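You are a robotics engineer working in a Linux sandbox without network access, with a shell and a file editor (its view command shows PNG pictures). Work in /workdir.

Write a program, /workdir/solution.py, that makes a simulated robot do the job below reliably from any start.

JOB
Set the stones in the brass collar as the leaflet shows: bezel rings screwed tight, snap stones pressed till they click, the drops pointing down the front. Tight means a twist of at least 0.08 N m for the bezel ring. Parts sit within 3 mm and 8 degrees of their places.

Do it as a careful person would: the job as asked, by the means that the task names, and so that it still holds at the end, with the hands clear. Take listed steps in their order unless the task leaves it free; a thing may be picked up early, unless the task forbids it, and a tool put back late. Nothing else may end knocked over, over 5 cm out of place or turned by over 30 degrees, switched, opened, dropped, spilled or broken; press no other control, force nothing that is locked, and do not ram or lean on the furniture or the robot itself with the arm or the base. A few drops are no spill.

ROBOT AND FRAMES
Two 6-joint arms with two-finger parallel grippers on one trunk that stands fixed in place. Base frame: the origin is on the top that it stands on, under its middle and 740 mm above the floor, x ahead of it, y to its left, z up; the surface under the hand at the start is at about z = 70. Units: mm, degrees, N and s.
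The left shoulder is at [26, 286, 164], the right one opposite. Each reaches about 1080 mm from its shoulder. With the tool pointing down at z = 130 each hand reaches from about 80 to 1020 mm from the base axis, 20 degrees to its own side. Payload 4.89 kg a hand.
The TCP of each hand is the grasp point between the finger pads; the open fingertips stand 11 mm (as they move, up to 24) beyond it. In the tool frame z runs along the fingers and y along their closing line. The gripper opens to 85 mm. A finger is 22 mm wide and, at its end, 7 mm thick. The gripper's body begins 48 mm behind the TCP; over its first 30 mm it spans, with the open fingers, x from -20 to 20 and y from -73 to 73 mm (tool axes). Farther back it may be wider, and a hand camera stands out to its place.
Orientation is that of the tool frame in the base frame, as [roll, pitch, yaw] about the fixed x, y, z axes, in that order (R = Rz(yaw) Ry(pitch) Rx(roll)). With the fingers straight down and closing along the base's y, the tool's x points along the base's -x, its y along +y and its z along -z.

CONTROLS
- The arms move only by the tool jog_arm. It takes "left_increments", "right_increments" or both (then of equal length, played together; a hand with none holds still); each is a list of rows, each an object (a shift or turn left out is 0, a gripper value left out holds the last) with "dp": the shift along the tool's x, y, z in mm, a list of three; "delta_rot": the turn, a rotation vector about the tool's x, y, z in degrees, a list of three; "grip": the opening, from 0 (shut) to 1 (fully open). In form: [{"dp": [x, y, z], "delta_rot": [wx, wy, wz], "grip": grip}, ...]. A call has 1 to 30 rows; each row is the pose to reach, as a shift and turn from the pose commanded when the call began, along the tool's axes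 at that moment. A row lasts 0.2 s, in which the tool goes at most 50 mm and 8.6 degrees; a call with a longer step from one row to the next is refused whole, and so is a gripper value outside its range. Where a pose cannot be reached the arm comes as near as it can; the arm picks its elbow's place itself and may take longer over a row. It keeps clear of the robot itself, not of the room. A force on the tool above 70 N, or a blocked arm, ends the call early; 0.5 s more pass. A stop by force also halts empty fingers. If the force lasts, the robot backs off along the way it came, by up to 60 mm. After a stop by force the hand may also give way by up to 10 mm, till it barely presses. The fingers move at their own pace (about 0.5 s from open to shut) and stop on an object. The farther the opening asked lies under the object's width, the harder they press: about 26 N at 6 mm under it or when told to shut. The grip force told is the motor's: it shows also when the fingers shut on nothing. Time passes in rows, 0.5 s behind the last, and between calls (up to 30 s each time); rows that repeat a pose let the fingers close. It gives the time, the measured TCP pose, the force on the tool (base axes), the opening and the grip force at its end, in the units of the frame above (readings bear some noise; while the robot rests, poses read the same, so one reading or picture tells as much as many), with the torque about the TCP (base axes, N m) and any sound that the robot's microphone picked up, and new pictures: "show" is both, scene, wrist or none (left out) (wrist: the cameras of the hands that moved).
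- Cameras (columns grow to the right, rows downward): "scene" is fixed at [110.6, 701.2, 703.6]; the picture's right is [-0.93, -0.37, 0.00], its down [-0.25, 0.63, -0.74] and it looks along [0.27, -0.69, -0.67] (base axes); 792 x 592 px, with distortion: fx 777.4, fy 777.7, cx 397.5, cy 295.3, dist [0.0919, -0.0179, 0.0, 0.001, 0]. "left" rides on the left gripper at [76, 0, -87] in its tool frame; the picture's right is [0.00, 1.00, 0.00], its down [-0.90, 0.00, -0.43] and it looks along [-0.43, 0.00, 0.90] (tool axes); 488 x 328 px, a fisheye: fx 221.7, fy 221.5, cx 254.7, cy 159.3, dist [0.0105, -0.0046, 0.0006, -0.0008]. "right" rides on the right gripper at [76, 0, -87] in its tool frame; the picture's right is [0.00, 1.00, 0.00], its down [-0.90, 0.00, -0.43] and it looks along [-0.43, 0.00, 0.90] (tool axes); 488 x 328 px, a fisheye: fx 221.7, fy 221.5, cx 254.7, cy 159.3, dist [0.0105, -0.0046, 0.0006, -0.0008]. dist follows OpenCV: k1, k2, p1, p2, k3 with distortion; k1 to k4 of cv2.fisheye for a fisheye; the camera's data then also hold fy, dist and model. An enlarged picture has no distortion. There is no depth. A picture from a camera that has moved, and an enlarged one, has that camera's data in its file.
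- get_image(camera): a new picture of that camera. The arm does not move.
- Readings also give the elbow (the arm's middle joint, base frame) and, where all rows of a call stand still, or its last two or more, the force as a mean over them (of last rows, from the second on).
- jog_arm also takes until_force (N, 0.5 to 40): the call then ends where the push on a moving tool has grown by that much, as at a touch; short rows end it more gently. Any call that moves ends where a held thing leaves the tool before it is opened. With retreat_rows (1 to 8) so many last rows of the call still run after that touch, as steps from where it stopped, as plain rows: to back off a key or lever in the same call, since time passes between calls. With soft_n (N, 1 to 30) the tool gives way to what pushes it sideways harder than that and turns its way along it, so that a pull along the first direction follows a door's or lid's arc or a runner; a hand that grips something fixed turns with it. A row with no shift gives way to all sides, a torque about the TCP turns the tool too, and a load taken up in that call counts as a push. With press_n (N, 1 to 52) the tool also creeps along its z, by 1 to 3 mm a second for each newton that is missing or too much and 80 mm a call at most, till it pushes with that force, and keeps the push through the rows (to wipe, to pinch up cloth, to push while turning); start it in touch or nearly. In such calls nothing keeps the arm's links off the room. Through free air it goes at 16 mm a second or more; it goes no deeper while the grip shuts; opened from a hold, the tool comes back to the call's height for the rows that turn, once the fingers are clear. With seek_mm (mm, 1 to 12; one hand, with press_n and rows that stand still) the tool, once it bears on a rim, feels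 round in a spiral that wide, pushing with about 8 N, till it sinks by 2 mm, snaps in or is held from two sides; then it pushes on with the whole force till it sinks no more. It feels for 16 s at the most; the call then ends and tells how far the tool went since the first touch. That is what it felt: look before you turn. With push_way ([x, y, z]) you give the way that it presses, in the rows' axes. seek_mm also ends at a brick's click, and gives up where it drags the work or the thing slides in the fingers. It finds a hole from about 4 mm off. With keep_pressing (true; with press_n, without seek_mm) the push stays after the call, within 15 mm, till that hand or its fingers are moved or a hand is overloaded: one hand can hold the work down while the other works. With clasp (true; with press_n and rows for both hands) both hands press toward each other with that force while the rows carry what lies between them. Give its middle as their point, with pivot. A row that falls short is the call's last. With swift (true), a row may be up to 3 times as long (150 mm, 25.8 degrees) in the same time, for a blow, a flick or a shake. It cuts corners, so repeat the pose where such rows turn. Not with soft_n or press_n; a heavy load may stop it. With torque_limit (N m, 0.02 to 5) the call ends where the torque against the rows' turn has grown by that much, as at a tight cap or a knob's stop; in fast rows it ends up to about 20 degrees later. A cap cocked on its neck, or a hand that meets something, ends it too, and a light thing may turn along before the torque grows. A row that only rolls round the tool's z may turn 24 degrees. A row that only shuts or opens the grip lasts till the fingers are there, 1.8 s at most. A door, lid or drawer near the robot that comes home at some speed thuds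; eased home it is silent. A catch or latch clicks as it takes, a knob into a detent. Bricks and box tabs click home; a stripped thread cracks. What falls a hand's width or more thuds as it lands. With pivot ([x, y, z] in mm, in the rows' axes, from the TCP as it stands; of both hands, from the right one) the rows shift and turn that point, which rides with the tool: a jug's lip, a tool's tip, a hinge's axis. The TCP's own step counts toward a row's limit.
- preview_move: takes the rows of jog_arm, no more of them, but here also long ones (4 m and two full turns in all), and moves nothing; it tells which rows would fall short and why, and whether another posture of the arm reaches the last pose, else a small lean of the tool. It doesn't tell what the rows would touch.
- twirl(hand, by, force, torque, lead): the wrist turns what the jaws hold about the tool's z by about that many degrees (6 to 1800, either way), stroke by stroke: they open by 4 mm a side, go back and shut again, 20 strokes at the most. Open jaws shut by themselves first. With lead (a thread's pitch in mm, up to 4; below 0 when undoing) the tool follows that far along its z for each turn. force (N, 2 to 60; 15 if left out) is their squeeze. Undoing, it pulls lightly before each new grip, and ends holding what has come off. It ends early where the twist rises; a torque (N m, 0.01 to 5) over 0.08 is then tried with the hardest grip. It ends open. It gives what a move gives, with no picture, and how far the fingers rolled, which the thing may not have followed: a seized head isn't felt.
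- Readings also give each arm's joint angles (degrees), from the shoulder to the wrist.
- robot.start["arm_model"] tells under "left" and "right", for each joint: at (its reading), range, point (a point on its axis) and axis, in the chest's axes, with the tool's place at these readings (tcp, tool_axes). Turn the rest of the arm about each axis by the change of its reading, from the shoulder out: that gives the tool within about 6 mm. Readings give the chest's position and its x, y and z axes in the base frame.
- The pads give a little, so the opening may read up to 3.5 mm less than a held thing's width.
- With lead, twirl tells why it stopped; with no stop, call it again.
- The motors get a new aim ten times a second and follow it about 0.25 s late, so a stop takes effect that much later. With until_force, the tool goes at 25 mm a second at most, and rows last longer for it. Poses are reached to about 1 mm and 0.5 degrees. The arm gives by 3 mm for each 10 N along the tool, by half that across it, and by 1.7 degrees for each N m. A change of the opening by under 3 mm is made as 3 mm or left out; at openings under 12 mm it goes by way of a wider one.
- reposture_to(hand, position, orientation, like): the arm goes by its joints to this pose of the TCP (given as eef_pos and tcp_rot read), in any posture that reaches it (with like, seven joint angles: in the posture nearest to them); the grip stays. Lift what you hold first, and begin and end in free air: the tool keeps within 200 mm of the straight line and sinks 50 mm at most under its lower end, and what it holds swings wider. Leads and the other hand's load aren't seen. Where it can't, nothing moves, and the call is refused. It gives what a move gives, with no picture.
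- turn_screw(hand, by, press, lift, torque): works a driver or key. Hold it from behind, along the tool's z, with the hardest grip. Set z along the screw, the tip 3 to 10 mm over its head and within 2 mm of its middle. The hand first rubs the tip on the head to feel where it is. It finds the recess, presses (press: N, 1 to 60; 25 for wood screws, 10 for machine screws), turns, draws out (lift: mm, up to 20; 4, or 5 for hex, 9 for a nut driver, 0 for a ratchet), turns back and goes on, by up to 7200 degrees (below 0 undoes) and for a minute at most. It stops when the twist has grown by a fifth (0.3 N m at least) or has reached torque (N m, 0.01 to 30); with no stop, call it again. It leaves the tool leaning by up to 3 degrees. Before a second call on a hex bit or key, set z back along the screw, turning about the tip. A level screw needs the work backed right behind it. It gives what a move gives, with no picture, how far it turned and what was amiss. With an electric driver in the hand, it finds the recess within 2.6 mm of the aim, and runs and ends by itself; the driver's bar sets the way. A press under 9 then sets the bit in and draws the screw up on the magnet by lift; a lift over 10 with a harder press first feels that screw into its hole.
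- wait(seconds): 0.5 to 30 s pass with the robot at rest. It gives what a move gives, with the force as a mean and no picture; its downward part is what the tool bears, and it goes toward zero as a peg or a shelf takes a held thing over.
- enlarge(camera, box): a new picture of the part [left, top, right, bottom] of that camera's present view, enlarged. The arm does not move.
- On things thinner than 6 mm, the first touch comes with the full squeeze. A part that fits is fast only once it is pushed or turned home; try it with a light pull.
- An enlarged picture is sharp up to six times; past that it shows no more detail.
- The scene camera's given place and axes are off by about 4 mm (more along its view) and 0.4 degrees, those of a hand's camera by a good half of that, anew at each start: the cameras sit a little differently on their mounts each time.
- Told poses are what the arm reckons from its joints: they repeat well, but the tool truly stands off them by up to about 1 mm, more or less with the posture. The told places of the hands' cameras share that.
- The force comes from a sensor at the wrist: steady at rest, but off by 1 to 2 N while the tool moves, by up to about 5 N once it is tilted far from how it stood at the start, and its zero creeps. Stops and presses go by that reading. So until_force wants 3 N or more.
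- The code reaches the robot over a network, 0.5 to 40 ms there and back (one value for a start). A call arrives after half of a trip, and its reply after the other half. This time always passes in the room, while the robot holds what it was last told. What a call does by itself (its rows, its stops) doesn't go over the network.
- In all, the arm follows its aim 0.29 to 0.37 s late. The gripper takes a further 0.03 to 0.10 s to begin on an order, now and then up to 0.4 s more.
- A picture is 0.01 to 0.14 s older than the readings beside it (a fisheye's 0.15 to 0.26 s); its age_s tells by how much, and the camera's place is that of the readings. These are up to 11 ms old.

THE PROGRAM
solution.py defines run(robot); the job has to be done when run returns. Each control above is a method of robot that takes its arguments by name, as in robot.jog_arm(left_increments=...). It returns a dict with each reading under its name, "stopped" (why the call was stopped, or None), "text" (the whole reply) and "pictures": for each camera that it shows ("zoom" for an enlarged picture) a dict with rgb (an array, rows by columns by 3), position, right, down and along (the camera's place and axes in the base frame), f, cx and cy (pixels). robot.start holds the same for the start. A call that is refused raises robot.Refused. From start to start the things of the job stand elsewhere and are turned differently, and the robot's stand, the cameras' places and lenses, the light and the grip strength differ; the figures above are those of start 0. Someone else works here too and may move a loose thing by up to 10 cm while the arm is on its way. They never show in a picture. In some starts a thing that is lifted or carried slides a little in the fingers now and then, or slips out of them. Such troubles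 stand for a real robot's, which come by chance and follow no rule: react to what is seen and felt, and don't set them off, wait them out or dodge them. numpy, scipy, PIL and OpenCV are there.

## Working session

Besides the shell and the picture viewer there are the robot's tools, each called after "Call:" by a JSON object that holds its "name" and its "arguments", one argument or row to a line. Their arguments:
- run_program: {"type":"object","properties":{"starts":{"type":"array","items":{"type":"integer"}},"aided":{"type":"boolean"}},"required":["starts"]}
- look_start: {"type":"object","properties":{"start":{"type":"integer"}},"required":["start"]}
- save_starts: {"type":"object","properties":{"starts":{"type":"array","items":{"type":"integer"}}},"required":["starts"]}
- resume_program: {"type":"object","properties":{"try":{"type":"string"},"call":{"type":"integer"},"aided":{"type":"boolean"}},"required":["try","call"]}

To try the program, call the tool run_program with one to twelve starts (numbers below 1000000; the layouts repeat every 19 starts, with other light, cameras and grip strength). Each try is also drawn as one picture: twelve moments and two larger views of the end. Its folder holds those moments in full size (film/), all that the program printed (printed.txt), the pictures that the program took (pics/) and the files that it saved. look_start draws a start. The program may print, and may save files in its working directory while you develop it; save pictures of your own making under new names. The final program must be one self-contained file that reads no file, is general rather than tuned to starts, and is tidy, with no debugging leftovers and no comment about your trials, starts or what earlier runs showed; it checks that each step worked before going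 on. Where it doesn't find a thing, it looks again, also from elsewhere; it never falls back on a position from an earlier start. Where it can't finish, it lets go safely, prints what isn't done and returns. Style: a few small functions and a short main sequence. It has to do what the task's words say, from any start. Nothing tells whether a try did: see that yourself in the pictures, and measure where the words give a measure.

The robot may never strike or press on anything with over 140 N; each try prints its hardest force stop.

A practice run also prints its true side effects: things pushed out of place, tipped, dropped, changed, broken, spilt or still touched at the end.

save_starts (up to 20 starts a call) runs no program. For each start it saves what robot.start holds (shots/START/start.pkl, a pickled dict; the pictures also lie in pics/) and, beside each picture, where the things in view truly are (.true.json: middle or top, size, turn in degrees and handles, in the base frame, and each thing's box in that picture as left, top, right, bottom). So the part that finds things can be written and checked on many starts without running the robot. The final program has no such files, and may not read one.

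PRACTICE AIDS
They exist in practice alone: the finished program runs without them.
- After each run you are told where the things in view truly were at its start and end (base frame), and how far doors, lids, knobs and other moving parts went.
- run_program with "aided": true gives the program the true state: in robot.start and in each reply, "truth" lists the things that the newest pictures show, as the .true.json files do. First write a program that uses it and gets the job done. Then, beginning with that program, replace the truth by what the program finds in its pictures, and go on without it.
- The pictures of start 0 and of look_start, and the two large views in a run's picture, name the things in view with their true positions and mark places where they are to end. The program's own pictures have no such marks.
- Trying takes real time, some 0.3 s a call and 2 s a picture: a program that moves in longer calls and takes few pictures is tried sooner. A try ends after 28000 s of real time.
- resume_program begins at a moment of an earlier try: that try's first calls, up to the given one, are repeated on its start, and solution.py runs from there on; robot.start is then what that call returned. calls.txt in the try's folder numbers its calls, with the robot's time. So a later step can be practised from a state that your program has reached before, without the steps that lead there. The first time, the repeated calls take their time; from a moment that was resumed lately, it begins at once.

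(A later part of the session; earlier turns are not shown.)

View /workdir/pics/a.png

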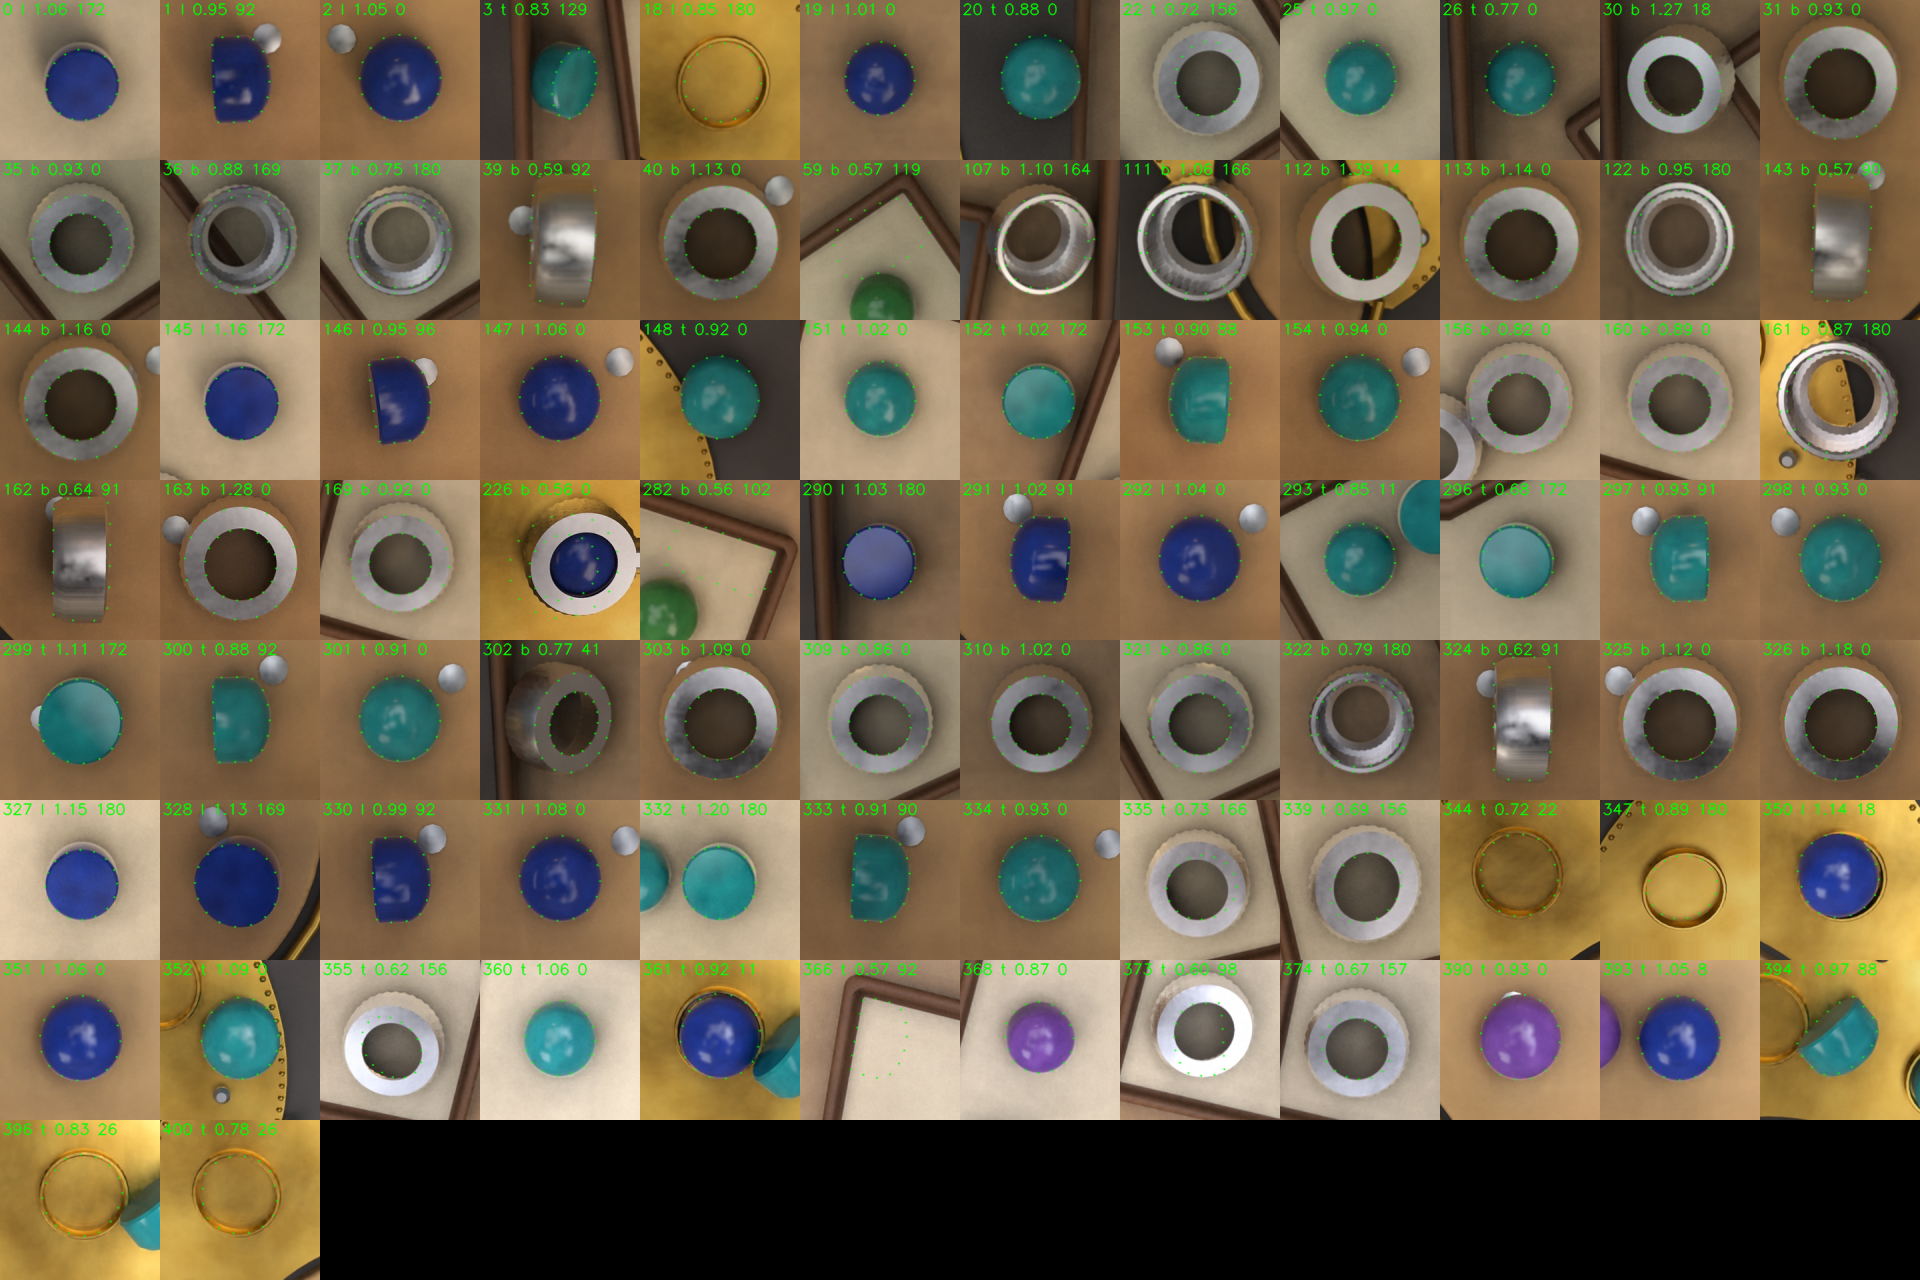

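```bash
cd /workdir; ls; ls dev; wc dev/main.py dev/main_v3.py; cat dev/main.py | sed -n 1,420p
```

```text
dev
pics
runs
shots
solution.py
start0
base.py
core.py
dbg.py
drop.py
fv.py
fv2.py
groups.pkl
groups.py
lie.py
lie2.py
lie3.py
m8.npy
main.py
main_v1.py
main_v2.py
main_v3.py
mont.py
obs.pkl
off.py
starts.py
sum.py
t1.py
t2.py
t3.py
t4.py
t5.py
t6.py
t7.py
t8.pkl
t8.py
t9.py
trace.py
v.py
vh.py
vis.py
wide2.py
x1.py
x2.py
x3.py
x4.py
x6.py
x7.py
  818  4626 37908 dev/main.py
  709  3907 32249 dev/main_v3.py
 1527  8533 70157 total
"""Sets the stones, bezel rings and snap stones in the brass collar, in the leaflet's order.

Lengths are in mm and angles in degrees. A pose is (x, y, z, yaw, tilt): at yaw 0 the fingers
close along y with the hand camera on the robot's side of them; at tilt 0 they point down, and a
tilt about their closing line raises the camera.
"""
import re
from collections import Counter
from dataclasses import dataclass
from operator import itemgetter

import cv2
import numpy as np
from scipy.optimize import least_squares
from scipy.spatial.transform import Rotation
from scipy.stats import gmean

UP = np.array([0.0, 0.0, 1.0])
CAMERA_AT = np.array([76.0, 0.0, -87.0])
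CAMERA_AXES = Rotation.from_matrix(np.array([[0, 1, 0], [-0.9028, 0, -0.4301], [-0.4301, 0, 0.9028]]).T)
FULL_GAP = 85.0
FINGER = 24.0                    # fingertips beyond the TCP when nearly shut
CARRY = 76.0                     # TCP height at which a held part clears everything on the collar
HOVER, SURVEY = 115.0, 330.0     # TCP heights for a closer look and for a wide one
OVER_LEAFLET = 420.0
LEVELS = (4.0, 0.0, 22.0, 24.0, 25.4, 28.0)    # tray floor, table, board, collar, seat, neck form
PLATE, STUD_TOP = 24.0, 28.0
PITCH = 0.85
MIDDLE = 7.0                     # of a part, over its foot
PLAY = 9.0                       # by which the fingers open wider than a part
HOME_JOINTS = [0, -35, 0, 116, 81, 90, 0]
STATIONS = ((300, 280), (300, -280), (300, 0), (380, 400), (380, -400), (380, 140), (380, -140), (230, 140), (230, -140))
PICK_YAWS = (0, -45, 45, -90, -135, 90, -160, -20, 20, -110, -185, -150, -210, -70, 70)
SIDE_LOOKS = ((25, 70), (25, -70), (-30, 80), (-30, -80))
ROUND_LOOKS = ((30, 0), (60, 150), (-60, 0), (60, -150))
NUDGES = ((0, 0), (1.2, 0), (-1.2, 0), (0, 1.2), (0, -1.2))
TRIES = 14


class Trouble(Exception):
    """A step did not work."""


# ---------------------------------------------------------------- shapes of the things

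def turn(yaw):
    return Rotation.from_euler("z", yaw, degrees=True)


def down(yaw, tilt=0):
    return Rotation.from_euler("ZY", [yaw, 180 + tilt], degrees=True)


def wrap(angle):
    return (angle + 180) % 360 - 180


def lathe(*profile, step=5):
    a = np.radians(np.arange(0, 360, step))
    return np.vstack([np.c_[r * np.cos(a), r * np.sin(a), np.full(a.size, h)] for r, h in profile])


def dome(radius, foot, top):
    return [(radius * np.cos(a), foot + (top - foot) * np.sin(a)) for a in np.radians(np.arange(0, 91, 15))]


def gem(rim, radius):
    stone = dome(radius, 8, 12.5)
    return ([lathe((rim, 8), *stone), lathe(*stone)], [lathe((rim, 0), (rim, 8), *stone), lathe((rim, 0), (rim, 8))],
            [lathe((rim, 0)), lathe((3.3, 0))], lathe(*stone[3:5], step=30))


def cabochon():
    top = dome(11.2, 8.5, 15)
    return [lathe((11.2, 0), *top)], [lathe((10.4, 0), (11.2, 0.8), *top)], [lathe((11.2, 0.8))], lathe(*top[3:5], step=30)


def bezel():
    return ([lathe((9.6, 14)), lathe((15.1, 14))], [lathe((15.1, 0), (16.3, 1.2), (16.3, 9), (15.1, 14))],
            [lathe((13.9, 0)), lathe((16, 0.5))], lathe((10.8, 14), step=15))


@dataclass(frozen=True, eq=False)
class Kind:
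    name: str
    bodies: list         # convex solids whose outlines show from above, from the middle of the foot
    flank: list          # those that show from the side
    underside: list      # those that show from below
    skin: np.ndarray     # points at which the colour is read
    hue: tuple           # middle and spread
    saturation: tuple    # least and most
    width: float
    grip: float          # height of the TCP over the foot, with the fingertips low on the part's wall
    rest: float          # height of the foot when the part lies on its seat


@dataclass(frozen=True, eq=False)
class Seat:
    name: str
    kind: Kind
    place: tuple         # on the collar, whose front is -x
    yaws: tuple          # of the hand, with which the fingers clear the neighbours


LAPIS = Kind("lapis stone", *cabochon(), (228, 22), (0.4, 1), 22.5, 27.1, 24.0)
TURQUOISE = Kind("turquoise stone", *cabochon(), (180, 25), (0.3, 1), 22.5, 27.1, 24.0)
RING = Kind("bezel ring", *bezel(), (0, 180), (0, 0.28), 32.6, 28.8, 25.6)
DROP = Kind("pink drop", *gem(8.5, 7.55), (335, 25), (0.12, 0.62), 16.8, 25.9, 25.3)
RED = Kind("red stone", *gem(8.5, 7.55), (3, 14), (0.55, 1), 16.8, 25.9, 25.3)
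PEARL = Kind("pearl", *gem(7.0, 6.1), (0, 180), (0, 0.28), 13.9, 25.9, 25.3)
DROP_FLANKS = np.vstack([np.linspace((-13.2, 0.8 * s, 8), (-6.9, 4.4 * s, 8), 12) for s in (1, -1)])
STUD = [lathe((1.63, 0)), lathe((2.8, -1.2))]
NECK = np.array([34.6, 0, 0])    # the middle of the collar's opening
COLLAR = [lathe((63.5, 0)), (lathe((1, 0))[12:61] * [92.5, 96.5, 0]) + [-45.6, 0, 0]]
NECK_FORM = (45, 0)

CUPS = (("middle", (-61.24, 0)), ("left", (-42.9, 56.45)), ("right", (-42.9, -56.45)))
SIDES = (("left", 1), ("right", -1))
STONE_SEATS = [Seat(name, kind, place, (0,)) for (name, place), kind in zip(CUPS, (LAPIS, TURQUOISE, TURQUOISE))]
RING_SEATS = [Seat(name, RING, place, (0,)) for name, place in CUPS]
STUD_SEATS = (
    [Seat(side, DROP, (-81.27, 34.42 * s), tuple(k - a * s for k in (0, 180) for a in (20, 25, 15))) for side, s in SIDES]
    + [Seat(side, RED, (-8.68, 75.39 * s), (0,)) for side, s in SIDES]
    + [Seat(side, PEARL, (19.96, 76.63 * s), (-90, 90)) for side, s in SIDES])
SEATS = STONE_SEATS + RING_SEATS + STUD_SEATS
STONE_UNDER = dict(zip(RING_SEATS, STONE_SEATS))


def on_collar(collar, place, z=STUD_TOP):
    """A place on the collar (x, y, yaw) in the base frame."""
    return turn(collar[2]).apply([*place, 0]) + [*collar[:2], z]


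# ---------------------------------------------------------------- seeing

def grid(reach, step, solid=False):
    g = np.arange(-round(reach / step), round(reach / step) + 1) * step
    return np.stack(np.meshgrid(g, g, g if solid else [0.0], indexing="ij"), axis=-1).squeeze()


def directions(count):
    """Unit vectors spread evenly over all ways."""
    z, a = np.linspace(1, -1, count), np.radians(137.5) * np.arange(count)
    return np.c_[np.sqrt(1 - z * z) * np.cos(a), np.sqrt(1 - z * z) * np.sin(a), z]


class View:
    """An enlarged, undistorted picture with the place and axes of its camera."""

    def __init__(self, picture, position, axes):
        self.rgb = picture["rgb"].astype(np.float32)
        self.f, self.centre = picture["f"], np.array([picture["cx"], picture["cy"]])
        self.position, self.axes = position, axes.as_matrix()
        self.slopes = {}

    def project(self, points):
        local = (points - self.position) @ self.axes
        return self.centre + self.f * local[..., :2] / local[..., 2:]

    def sample(self, image, points):
        pixels = self.project(points).astype(np.float32)
        flat = pixels.reshape(-1, 2)
        values = cv2.remap(image, np.resize(flat, (len(flat) // 1000 + 1, 1000, 2)), None, cv2.INTER_LINEAR)
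        return values.reshape(-1, image.shape[2])[:len(flat)].reshape(*pixels.shape[:-1], -1)

    def outline(self, body, count=40):
        """Points along the body's outline, and the outline's direction in the picture at each."""
        hull = body[cv2.convexHull(self.project(body).astype(np.float32), returnPoints=False)[:, 0]]
        length = np.r_[0, np.cumsum(np.linalg.norm(np.diff(self.project(np.vstack([hull, hull[0]])), axis=0), axis=1))]
        spots = np.arange(count) / count + np.array([[0], [0.01], [-0.01]])
        points, ahead, behind = np.stack([np.interp(spots, length[:-1] / length[-1], c, period=1) for c in hull.T], -1)
        along = self.project(ahead) - self.project(behind)
        return points, (along / np.linalg.norm(along, axis=1, keepdims=True)).astype(np.float32)

    def votes(self, bodies, shifts, blur):
        """How well the bodies' outlines lie on edges of the picture, for each shift."""
        sigma = max(0.9, round(blur * self.f / np.linalg.norm(bodies[0].mean(0) - self.position), 1))
        if sigma not in self.slopes:
            image = cv2.GaussianBlur(np.sqrt(self.rgb), (0, 0), sigma)
            self.slopes[sigma] = [cv2.Sobel(image, -1, *way) * (sigma / 8) for way in ((1, 0), (0, 1))]
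        total = 0
        for body in bodies:
            points, along = self.outline(body)
            du, dv = (self.sample(slope, points + shifts[..., None, :]) for slope in self.slopes[sigma])
            a, b = along[:, :1], along[:, 1:]
            edge = np.linalg.norm(du * b - dv * a, axis=-1) - np.linalg.norm(du * a + dv * b, axis=-1)
            total = total + 1 / (np.sqrt(np.maximum(edge, 0)).mean(-1) + 1e-6)
        return len(bodies) / total

    def fit(self, bodies, guess, reach):
        """The place near the guess, at its height, where the outlines fit best, and their votes there."""
        place, step = np.array(guess, float), max(reach / 25, 0.15)
        while True:
            shifts = grid(reach, step).reshape(-1, 3)
            votes = self.votes([body + place for body in bodies], shifts, 0.7 * step)
            place = place + shifts[votes.argmax()]
            if step < 0.05:
                return place, votes.max()
            reach, step = 1.5 * step, step / 4

    def matches(self, kind, points):
        """Whether each point has the kind's colour."""
        rgb = self.sample(self.rgb / 255, points)
        hue, saturation, value = np.moveaxis(cv2.cvtColor(rgb.reshape(-1, 1, 3), cv2.COLOR_RGB2HSV).reshape(rgb.shape), -1, 0)
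        return ((np.abs(wrap(hue - kind.hue[0])) <= kind.hue[1]) & (value > 0.03)
                & (saturation >= kind.saturation[0]) & (saturation <= kind.saturation[1]))

    def colour(self, kind, places):
        """The share of a part's skin that has the kind's colour, for each place."""
        return self.matches(kind, kind.skin + places[..., None, :]).mean(-1)

    def part(self, kind, guess, reach):
        """Where a part of this kind stands near the guess, or None. A grey one needs a clearer outline."""
        place, votes = self.fit(kind.bodies, guess, reach)
        return place if votes > (0.35 if kind.saturation[0] else 0.55) and self.colour(kind, place) > 0.5 else None

    def spin(self, bodies, place, yaws, blur):
        """The votes and the yaw with which the outlines fit best, turned about this place."""
        return max((self.votes([turn(yaw).apply(body) + place for body in bodies], np.zeros(3), blur), yaw) for yaw in yaws)

    def heading(self, place):
        """By how much the drop at this place is turned from pointing along -x: where its tip is pinker than its rim."""
        red, green, blue = np.split(self.rgb, 3, axis=-1)
        pink = (red + blue - 2 * green) / (red + green + blue + 30)
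        yaws = np.arange(-180, 180, 0.5)
        turns = turn(yaws[:, None]).inv().as_matrix()
        outward = np.c_[np.full(24, -0.25), 0.43 * np.sign(DROP_FLANKS[:, 1]), np.zeros(24)]
        inside, rim = (self.sample(pink, (DROP_FLANKS + way) @ turns + place).mean((1, 2)) for way in (-outward, outward))
        return yaws[np.argmax(inside - rim)]

    def peaks(self, kind, centre):
        """Places in a wide picture where parts of this kind seem to stand, the likeliest first."""
        shifts = grid(230, 2)
        score = self.votes([body + centre for body in kind.bodies], shifts, 1.0) * self.colour(kind, centre + shifts)
        best = (score == cv2.dilate(score, np.ones((15, 15)))) & (score > max(0.5, 0.5 * score.max()))
        return centre + shifts[best][np.argsort(-score[best])]

    def changes(self, earlier, centre):
        """Places in a wide picture that look different from the earlier one."""
        points = centre + grid(200, 1)
        now, then = (cv2.GaussianBlur(view.sample(np.sqrt(view.rgb), points), (0, 0), 1.5) for view in (self, earlier))
        change = cv2.GaussianBlur(np.linalg.norm(now - then, axis=-1), (0, 0), 6)
        return points[(change == cv2.dilate(change, np.ones((31, 31)))) & (change > 0.7)]

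    def aspect(self, kind, middle, axis):
        """The solids that show of a part which lies with its middle here and its top along the axis."""
        facing = axis @ (self.position - middle) / np.linalg.norm(self.position - middle)
        bodies = kind.bodies if facing > 0.35 else kind.flank if facing > -0.35 else kind.underside
        return [Rotation.align_vectors(axis, UP)[0].apply(body - MIDDLE * UP) + middle for body in bodies]


def lie(kind, views, guess):
    """The votes, middle and axis with which a part that may lie any way up fits all the views best."""
    def best(middle, axis, reach, step):
        shifts, axis = grid(reach, step, solid=True).reshape(-1, 3), axis / np.linalg.norm(axis)
        votes = gmean([view.votes(view.aspect(kind, middle, axis), shifts, 0.6 * step) for view in views])
        return votes.max(), middle + shifts[votes.argmax()], axis

    def refined(fit):
        fit = best(*fit[1:], 1, 0.5)
        for spread in np.geomspace(0.3, 0.03, 7):
            fit = max(fit, *(best(fit[1], fit[2] + spread * way, 1, 0.5) for way in directions(6)), key=itemgetter(0))
        return fit

    fits = [best(*best(guess, axis, 18, 3)[1:], 3, 1) for axis in directions(50)]
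    fits += [best(max(fits, key=itemgetter(0))[1], axis, 5, 1) for axis in directions(70)]
    return max(map(refined, sorted(fits, key=itemgetter(0))[-8:]), key=itemgetter(0))


# ---------------------------------------------------------------- moving

class Hand:
    """One arm: its measured pose, its commanded pose (aim) and its camera."""

    def __init__(self, robot, side, sign):
        self.robot, self.side, self.sign = robot, side, sign
        self.lens = robot.start["pictures"][side]
        self.mount = np.zeros(6)
        self.parked = self.holding = self.clicked = False
        self.read(robot.start)

    def sense(self, reply):
        self.at = np.array(reply[self.side + "_eef_pos"], float)
        self.axes = Rotation.from_euler("xyz", reply[self.side + "_tcp_rot"], degrees=True)
        self.gap, self.stopped = reply[self.side + "_finger_gap"], reply["stopped"] or ""
        self.clicked |= bool(re.search(r"heard:.*(snap|click)", reply["text"]))

    def settle(self):
        self.sense(self.robot.wait(seconds=0.5))

    def read(self, reply, aim=None):
        """Takes in the reply to a move; the aim is the one given, or the measured pose if that was not reached."""
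        there = lambda: aim is not None and not self.stopped and np.linalg.norm(aim[:3] - self.at) < 1.3
        self.sense(reply)
        if aim is not None and not self.stopped and not there():
            self.settle()
        if there():
            self.aim, self.aim_axes = aim, down(*aim[3:])
        else:
            joints = reply[self.side + "_joint angles"]
            wound = self.sign * (joints[6] - joints[0])
            yaw, tilt, _ = (self.axes * down(0).inv()).as_euler("ZYX", degrees=True)
            self.aim, self.aim_axes = np.r_[self.at, wound + wrap(yaw - wound), 5 * round(tilt / 5)], self.axes
        return reply

    def wound(self, yaw):
        """The same yaw, within the wrist's range."""
        return wrap(yaw + 50 * self.sign) - 50 * self.sign

    def path(self, stops, step, sweep):
        poses = [self.aim]
        for stop in stops:
            change = stop - poses[-1]
            count = int(np.ceil(max(np.linalg.norm(change[:3]) / step, np.hypot(*change[3:]) / sweep, 1)))
            poses += list(np.linspace(poses[-1], stop, count + 1)[1:])
        return poses[1:]

    def rows(self, poses, **more):
        back = self.aim_axes.inv()
        return {self.side + "_increments": [
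            dict(dp=back.apply(pose[:3] - self.aim[:3]).tolist(),
                 delta_rot=(back * down(*pose[3:])).as_rotvec(degrees=True).tolist(), **more) for pose in poses]}

    def reaches(self, stops):
        return "fall short" not in self.robot.preview_move(**self.rows(self.path(stops, 150, 60)))["text"]

    def move(self, point, yaw=None, tilt=0, step=40.0, **options):
        """Goes straight to the pose, with no yaw given as it is turned now; tells whether nothing stopped it."""
        poses = self.path([np.r_[point, self.aim[3:] if yaw is None else (yaw, tilt)]], step, 8)
        for leg in np.array_split(poses, -(-len(poses) // 20)):
            if self.read(self.robot.jog_arm(**self.rows([*leg, leg[-1]]), **options), leg[-1])["stopped"]:
                return False
        return True

    def go(self, point, *angles, **options):
        if not self.move(point, *angles, **options) or np.linalg.norm(point - self.at) > 3.5:
            raise Trouble(self.stopped or "the hand did not get where it was sent")

    def rise(self, z=CARRY):
        for _ in range(3):
            if self.at[2] < z - 2:
                self.move([*self.aim[:2], z], step=15)

    def touch(self, z):
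        """Sinks slowly, to this height at the most; tells whether it met something."""
        return not self.move([*self.aim[:2], z], step=1.0, until_force=4)

    def grip(self, gap):
        self.read(self.robot.jog_arm(**self.rows([self.aim] * 3, grip=gap / FULL_GAP)), self.aim)

    def point(self, local):
        return self.at + self.axes.apply(local)

    def centre(self, local, target, along=(1, 1, 0)):
        """Brings a point that rides with the hand to the target, along these axes."""
        for _ in range(4):
            miss = (target - self.point(local)) * along
            if np.linalg.norm(miss) < 0.4:
                return
            self.go(self.aim[:3] + 0.7 * miss)

    def home(self):
        """Brings the arm, by its joints if it can, into the posture from which it works."""
        try:
            self.read(self.robot.reposture_to(hand=self.side, position=[300, 280 * self.sign, SURVEY],
                                              orientation=[180, 0, 180], like=HOME_JOINTS))
        except self.robot.Refused:
            self.move((300, 280 * self.sign, SURVEY), 0)

    def park(self, parked):
        """Folds the arm out of the other's way, or brings it out again."""
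        if parked != self.parked:
            if not self.parked:
                self.rise()
            self.move((300, 280 * self.sign, SURVEY), 0)
            if parked:
                self.move((130, 190 * self.sign, 590), 0)
            self.parked = parked

    def camera(self, at, axes, mount):
        return at + axes.apply(CAMERA_AT + mount[:3]), axes * Rotation.from_rotvec(mount[3:], degrees=True) * CAMERA_AXES

    def look(self, point, radius):
        """Lets the arm come to rest and takes an enlarged picture of what lies round the point."""
        self.settle()
        position, axes = self.camera(self.at, self.axes, self.mount)
        ray = axes.inv().apply(point - position)
        aside = max(np.hypot(*ray[:2]), 1e-6)
        middle = np.array([self.lens["cx"], self.lens["cy"]]) + self.lens["f"] * np.arctan2(aside, ray[2]) * ray[:2] / aside
        half = np.clip(self.lens["f"] * np.arctan(radius / np.linalg.norm(ray)), 30, 150)
        middle = np.clip(middle, half, np.array(self.lens["rgb"].shape[1::-1]) - half)
        box = [int(edge) for edge in np.r_[middle - half, middle + half]]
        return View(self.robot.enlarge(camera=self.side, box=box)["pictures"]["zoom"], position, axes)


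class Bench:
    """The two hands, the one at work, where the collar lies and which of its seats are done."""

    def __init__(self, robot):
        self.hands = [Hand(robot, side, sign) for side, sign in SIDES]
        self.hand = self.hands[0]
        self.collar = np.array([300.0, 0.0, 0.0])
        self.done = set()
        self.upset = set()           # kinds of which a part may have fallen over
        self.sights = {}             # the picture from each station before the work began
        self.turned = Counter()      # by how much each ring has been screwed down
        self.blocked = 0             # how often in a row the fingers could not get round a part

    def nearest(self, y):
        return self.hands[::1 if y >= 0 else -1]

    def use(self, hand):
        for other in self.hands:
            if other is not hand:
                other.park(True)
        hand.park(False)
        self.hand = hand
        return hand

    def open_seats(self, seats):
```

```bash
cd /workdir; sed -n 420,900p dev/main.py
```

```text
    def open_seats(self, seats):
        return [seat for seat in seats if seat not in self.done]


# ---------------------------------------------------------------- the collar

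def find_collar(bench):
    """Finds the collar roughly, by its outline, from high above."""
    hand = bench.hand
    for station in sorted(STATIONS, key=lambda s: np.hypot(*(s - bench.collar[:2])))[:4]:
        hand.move((*station, SURVEY), 0)
        centre = np.array([*station, PLATE])
        view = hand.look(centre, 200)
        neck = view.fit(COLLAR[:1], centre, 170)[0]
        votes, yaw = view.spin(COLLAR, neck, range(-60, 61), 1.0)
        if votes > 0.6:
            bench.collar = np.r_[(neck - turn(yaw).apply(NECK))[:2], yaw]
            return
    raise Trouble("the collar is not to be seen")


def sight_studs(hand, collar, seats):
    """Takes one picture of these seats; gives it and the places of the studs found in it."""
    places = np.array([on_collar(collar, seat.place) for seat in seats])
    middle = (places.min(0) + places.max(0)) / 2
    view = hand.look(middle, np.abs(places - middle).max() + 25)
    fits = [view.fit(STUD, place, 11) for place in places]
    return view, [(seat, place) for seat, (place, votes) in zip(seats, fits) if votes > 0.6]


def calibrate(bench):
    """Works out how the camera sits on the hand, and the collar's pose, from the studs seen four ways."""
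    hand, seen = bench.hand, []

    def misses(x):
        out = [x[:3] * 0.01, x[3:6] * 0.1]
        for at, axes, place, ray in seen:
            position, camera = hand.camera(at, axes, x[:6])
            local = camera.inv().apply(on_collar(x[6:], place) - position)
            out.append(local[:2] - ray[:2] * local[2] / ray[2])
        return np.concatenate(out)

    for x, y, z, yaw in ((10, 45, 138, 0), (-10, -45, 128, 0), (-30, -20, 138, -90), (-50, 20, 138, -180)):
        hand.move(on_collar(bench.collar, (x, y * hand.sign), z), yaw * hand.sign)
        for group in (STUD_SEATS[:2], STUD_SEATS[2::2], STUD_SEATS[3::2]):
            view, studs = sight_studs(hand, bench.collar, group)
            seen += [(hand.at, hand.axes, seat.place, (place - view.position) @ view.axes) for seat, place in studs]
        result = least_squares(misses, np.r_[hand.mount, bench.collar], loss="soft_l1", f_scale=0.2)
        hand.mount, bench.collar = result.x[:6], result.x[6:]
    agree = len(seen) >= 16 and np.percentile(np.abs(result.fun), 85) < 0.4
    if not agree:
        hand.mount = np.zeros(6)
    return agree


def locate(bench):
    """Renews the collar's pose from the bare studs that the hand does not hide; tells whether it could."""
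    hand = bench.hand
    local = lambda seat: hand.axes.inv().apply(on_collar(bench.collar, seat.place) - hand.at)
    seats = [seat for seat in bench.open_seats(STUD_SEATS) if 0 < local(seat)[0] < 115 and abs(local(seat)[1]) < 110]
    studs = sight_studs(hand, bench.collar, seats)[1] if seats else []

    def misses(collar):
        return np.r_[np.ravel([(on_collar(collar, seat.place) - place)[:2] for seat, place in studs]),
                     0.02 * (collar[2] - bench.collar[2])]

    result = least_squares(misses, bench.collar, loss="soft_l1", f_scale=0.2)
    if np.sum(np.hypot(*result.fun[:-1].reshape(-1, 2).T) < 0.8) <= len(seats) / 2:
        return False
    bench.collar = result.x
    return True


def seated(bench, seat):
    """Where the part lies on its seat, a drop pointing to the front; None if it does not."""
    target = on_collar(bench.collar, seat.place, seat.kind.rest)
    view = bench.hand.look(target + 8 * UP, 26)
    place = view.part(seat.kind, target, 5)
    if place is None or np.linalg.norm(place - target) > 2.5:
        return None
    return None if seat.kind is DROP and abs(wrap(view.heading(place) - bench.collar[2])) > 4 else place


def overlook(bench):
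    """Holds the camera over the whole collar and makes sure of its place, by its studs or else by its rings."""
    for _ in range(3):
        bench.hand.go(on_collar(bench.collar, (28, 0), 125), bench.collar[2])
        if locate(bench) or all(seated(bench, seat) is not None for seat in RING_SEATS):
            return
        find_collar(bench)
    raise Trouble("the collar's studs are not to be seen")


# ---------------------------------------------------------------- fetching a part

def survey(bench, station):
    """Takes a wide picture from the station; gives it and the place under it."""
    hand = bench.use(bench.nearest(station[1])[0])
    hand.move((*station, SURVEY), 0)
    centre = np.array([*station, LEVELS[0]])
    return hand.look(centre, 200), centre


def search(bench, kind, near):
    """Yields places and headings of loose parts of this kind, looking from one station after another."""
    taken = [on_collar(bench.collar, seat.place) for seat in bench.done]
    distance = lambda place: np.hypot(*np.subtract(place[:2], near[:2]))
    for station in sorted(STATIONS[:3], key=distance) + sorted(STATIONS[3:], key=distance):
        view, centre = survey(bench, station)
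        places = list(view.peaks(kind, centre)[:4])
        if kind in bench.upset and station in bench.sights:
            places += list(view.changes(bench.sights[station], centre))
        for place in sorted(places, key=distance):
            on_plate = view.position + (place - view.position) * (view.position[2] - PLATE) / (view.position[2] - place[2])
            if all(np.hypot(*(on_plate - other)[:2]) > 10 for other in taken):
                yield place, view.heading(view.fit(kind.bodies, place, 3)[0]) if kind is DROP else 0


def beside(place, yaw, z, ahead=0, aside=0):
    """The pose this far past the place, as the camera looks, and this far to the robot's side of it."""
    forward, left = turn(yaw).apply(np.eye(3)[:2])[:, :2]
    return np.r_[place[:2] + ahead * forward + aside * np.copysign(1, left @ [-600, -place[1]]) * left, z, yaw, 0]


def has_room(bench, kind, place, yaw):
    """Whether the opened fingers fit round the place between the parts that are set on the collar."""
    for seat in bench.done:
        way = np.abs(turn(-yaw).apply(on_collar(bench.collar, seat.place) - place)[:2])
        room = np.linalg.norm(np.maximum(way - [11, (kind.width + PLAY) / 2 + 7], 0))
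        if np.linalg.norm(way) > 8 and room < seat.kind.width / 2 + 1.5:
            return False
    return True


def choose_grip(bench, seat, place, heading, attempt):
    """Brings out a hand that reaches both part and seat; gives its yaw at the part and its yaw against the collar.

    A drop that cannot be taken so as to point to the front is taken in any way, to be set down and taken anew.
    """
    target = on_collar(bench.collar, seat.place)
    for aligned in (True, False) if seat.kind is DROP and bench.blocked < 2 else (False,):
        for hand in bench.nearest(place[1]):
            for offset in np.roll(seat.yaws, -attempt):
                last = hand.wound(bench.collar[2] + offset)
                yaws = [heading + offset] if aligned else np.roll(PICK_YAWS, -bench.blocked) * hand.sign
                for yaw in map(hand.wound, yaws):
                    if has_room(bench, seat.kind, place, yaw) and bench.use(hand).reaches([
                            *(beside(place, yaw, z) for z in (HOVER, 28, CARRY)),
                            beside(target, last, CARRY, 35), beside(target, last, 50)]):
                        return yaw, offset
    return None


def measure(hand, kind, rough, yaw):
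    """Looks at a part from two poses, which tells on what level it stands; gives its place and the nearer view."""
    above, views, found = beside(rough, yaw, CARRY), [], []
    sides = (beside(rough, yaw, HOVER, *shift) for shift in SIDE_LOOKS)
    hand.grip(kind.width + PLAY)
    for pose in next((side for side in sides if hand.reaches([side, above])), beside(rough, yaw, HOVER)), above:
        hand.go(pose[:3], yaw)
        views.append(hand.look(rough + 14 * UP, 42))
    for level in LEVELS:
        far = views[0].part(kind, (*rough[:2], level), 18)
        near = None if far is None else views[1].part(kind, far, 8)
        if near is not None:
            found.append((np.linalg.norm(near - far), near))
    miss, place = min(found, key=lambda item: item[0], default=(np.inf, None))
    return (place if miss < 2.5 else None), views[1]


def close_on(hand, kind, target, *angles, slack=1.5):
    """Comes down round the part, with the TCP to the target, and grips it."""
    hand.grip(kind.width + PLAY)
    hand.go([*target[:2], CARRY], *angles)
    hand.go(target, step=4, until_force=5)
    hand.centre(np.zeros(3), target, (1, 1, 1))
    hand.grip(0)
    if abs(hand.gap - kind.width) > slack:
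        hand.grip(kind.width + PLAY)
        raise Trouble("the fingers did not close on it")


def pick_up(bench, kind, place, yaw):
    """Grips the part and lifts it; gives the middle of its foot in the tool frame."""
    hand = bench.hand
    bench.blocked += 1
    close_on(hand, kind, place + kind.grip * UP, yaw)
    bench.blocked, hand.holding = 0, True
    foot = hand.axes.inv().apply(place - hand.at) * [1, 0, 1]
    hand.go([*hand.aim[:2], CARRY], step=15)
    return foot


def inspect(hand, kind, rough):
    """Looks at a part from all round; gives its middle and its axis, or None if there is no such part."""
    views = []
    for shift in ROUND_LOOKS:
        pose = beside(rough, 0, HOVER, *shift)
        if hand.reaches([pose]) and hand.move(pose[:3], 0):
            views.append(hand.look(rough + 14 * UP, 48))
    if len(views) < 2:
        return None
    votes, middle, axis = lie(kind, views, rough + 20 * UP)
    return (middle, axis) if votes > 0.55 else None


def stand_up(bench, kind, middle, axis):
    """Moves a part that leans or has fallen over to the neck form, turning it toward upright on the way."""
    fall, heading = np.degrees([np.arccos(axis[2]), np.arctan2(-axis[1], -axis[0])])
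    tilt = -30 if fall > 150 else 0
    for offset in (0, 20, -20, 180, 50, -50, 90, -90):
        for hand in bench.nearest(middle[1]):
            yaw = hand.wound(offset + (heading if fall <= 150 else 0))
            target = middle - down(yaw, tilt).apply([0, 0, FINGER + (0.5 if tilt else -4.5)])
            poses = [np.r_[target[:2], z, yaw, tilt] for z in (CARRY, target[2])]
            if has_room(bench, kind, middle, yaw) and bench.use(hand).reaches(poses):
                try:
                    close_on(hand, kind, target, yaw, tilt, slack=kind.width - 11)
                except Trouble:
                    hand.rise()
                    break
                hand.holding = True
                return put_aside(bench, kind, 60 if fall > 35 else 0)


def fetch(bench, seat, near, attempt):
    """Finds a part for the seat and takes it; gives its foot in the tool frame and the hand's yaw against the collar."""
    kind = seat.kind
    for rough, heading in search(bench, kind, near):
        if kind in bench.upset:
            found = inspect(bench.use(bench.nearest(rough[1])[0]), kind, rough)
            if found is None:
                continue
            if found[1][2] < np.cos(np.radians(12)):
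                stand_up(bench, kind, *found)
                raise Trouble("it does not stand upright")
        grip = choose_grip(bench, seat, rough, heading, attempt)
        if grip is None:
            continue
        yaw, offset = grip
        place, view = measure(bench.hand, kind, rough, yaw)
        if place is None:
            continue
        twist = wrap(view.heading(place) - heading) if kind is DROP else 0
        if abs(twist) < 20:
            return pick_up(bench, kind, place, yaw + twist), offset
    raise Trouble("none is to be seen within reach")


# ---------------------------------------------------------------- setting a part

def check_hold(hand, kind, foot, offset):
    """Looks at the held part; gives its foot and the hand's yaw against the collar as they have to be now."""
    view = hand.look(hand.point(foot) + 8 * UP, 24)
    held = view.part(kind, hand.point(foot), 6)
    if held is None or np.linalg.norm(held - hand.point(foot)) > 1.4:
        raise Trouble("it has slid in the fingers")
    slant = wrap(hand.aim[3] - view.heading(held) - offset) if kind is DROP else 0
    if abs(slant) > 8:
        raise Trouble("it points the wrong way in the fingers")
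    return hand.axes.inv().apply(held - hand.at), offset + slant


def lower_onto(bench, seat, foot, offset):
    """Carries the held part to its seat and lowers it till it lies in it."""
    hand, kind = bench.hand, seat.kind
    hand.clicked = False
    for nudge in NUDGES:
        yaw = hand.wound(bench.collar[2] + offset)
        hand.go(beside(on_collar(bench.collar, seat.place), yaw, CARRY, 35)[:3], yaw, step=25)
        if not locate(bench):
            overlook(bench)
        if kind is RING and seated(bench, STONE_UNDER[seat]) is None:
            bench.done.remove(STONE_UNDER[seat])
            raise Trouble("its stone is no longer in the cup")
        foot, offset = check_hold(hand, kind, foot, offset)
        target, yaw = on_collar(bench.collar, np.add(seat.place, nudge)), hand.wound(bench.collar[2] + offset)
        hand.go([*(target - down(yaw).apply(foot))[:2], CARRY], yaw)
        if hand.move([*hand.aim[:2], STUD_TOP + 3 + foot[2]], step=4, until_force=4):
            hand.centre(foot, target)
            if hand.touch(kind.rest - 3 + foot[2]) and hand.point(foot)[2] < STUD_TOP - 1.4:
                return
        if hand.clicked:
            return
        hand.rise()
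    raise Trouble("it does not go into its seat")


def let_go(hand, kind):
    hand.grip(kind.width + 7)
    hand.holding = False
    hand.rise()


def screw_tight(bench, seat, place):
    """Screws the ring down till it is tight. One that binds early is turned back, to be started again."""
    hand = bench.hand
    close_on(hand, RING, place + (RING.grip - 1.5) * UP)
    reply = hand.read(hand.robot.twirl(hand=hand.side, by=1100, force=25, torque=0.16, lead=PITCH))
    bench.turned[seat] += reply["fingers rolled"]
    if "twist" not in hand.stopped:
        raise Trouble("it does not get tight")
    if bench.turned[seat] < 450:
        hand.read(hand.robot.twirl(hand=hand.side, by=-bench.turned.pop(seat) - 180, force=60))
        raise Trouble("it binds before it is down")
    let_go(hand, RING)


def press_home(hand, place):
    """Presses on the stone's top with the shut fingers, harder each time, till it clicks."""
    hand.grip(0)
    hand.go([*place[:2], 66])
    hand.centre(np.zeros(3), place)
    if hand.touch(57):
        for force in (24, 36, 50):
            if not hand.clicked:
                hand.read(hand.robot.jog_arm(**hand.rows([hand.aim] * 8), press_n=force))
    hand.rise()
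    if not hand.clicked:
        raise Trouble("it does not click")


def put_aside(bench, kind, tilt=0):
    """Sets what the hand still holds down on the neck form."""
    hand, place = bench.hand, on_collar(bench.collar, NECK_FORM, CARRY)
    if hand.holding and hand.gap > 5:
        hand.rise()
        yaw = 90 * hand.sign if hand.reaches([np.r_[place, 90 * hand.sign, tilt]]) else -90 * hand.sign
        hand.move(place, yaw, tilt, step=25)
        hand.touch(FINGER)
    let_go(hand, kind)


def set_part(bench, seat, attempt):
    """Brings a part to the seat, unless an earlier attempt has left one there, and fastens it."""
    near = bench.hand.at if attempt else (300, -280 if seat in STUD_SEATS else 280)
    overlook(bench)
    place = seated(bench, seat) if attempt else None
    if place is None:
        lower_onto(bench, seat, *fetch(bench, seat, near, attempt))
        let_go(bench.hand, seat.kind)
        place = seated(bench, seat)
    if place is None:
        raise Trouble("it does not lie on its seat")
    if seat in RING_SEATS:
        screw_tight(bench, seat, place)
    elif seat in STUD_SEATS:
        press_home(bench.hand, place)
    bench.done.add(seat)


# ---------------------------------------------------------------- the job

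def prepare(bench):
    """Brings both hands back over the leaflet, then finds the collar and sets up each hand's camera on it."""
    for hand in bench.hands:
        hand.rise(OVER_LEAFLET)
        hand.move([min(hand.at[0], 380), *hand.at[1:]])
    for hand in bench.hands:
        hand.home()
    for hand in bench.hands[::-1]:
        bench.use(hand)
        for _ in range(3):
            find_collar(bench)
            if calibrate(bench):
                break
        else:
            raise Trouble("the collar's studs are not to be seen")
        bench.sights |= {s: survey(bench, s)[0] for s in STATIONS[:3] if bench.nearest(s[1])[0] is hand}


def fill_seats(bench):
    """Fills the seats in their order, starting afresh on one whenever a step goes wrong."""
    attempts = Counter()
    while seats := bench.open_seats(SEATS):
        seat = seats[0]
        if attempts[seat] == TRIES:
            raise Trouble(f"giving up on the {seat.name} {seat.kind.name}")
        try:
            set_part(bench, seat, attempts[seat])
        except Trouble as trouble:
            print(f"{seat.name} {seat.kind.name}: {trouble}")
            bench.upset.add(seat.kind)
            put_aside(bench, seat.kind)
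        attempts[seat] += 1


def run(robot):
    bench = Bench(robot)
    try:
        prepare(bench)
        fill_seats(bench)
    except (Trouble, robot.Refused) as trouble:
        print(f"Stopped: {trouble}")
        if bench.hand.holding:
            put_aside(bench, bench.open_seats(SEATS)[0].kind)
    bench.hand.park(True)
    for seat in bench.open_seats(SEATS):
        print(f"Not done: {seat.name} {seat.kind.name}")
```

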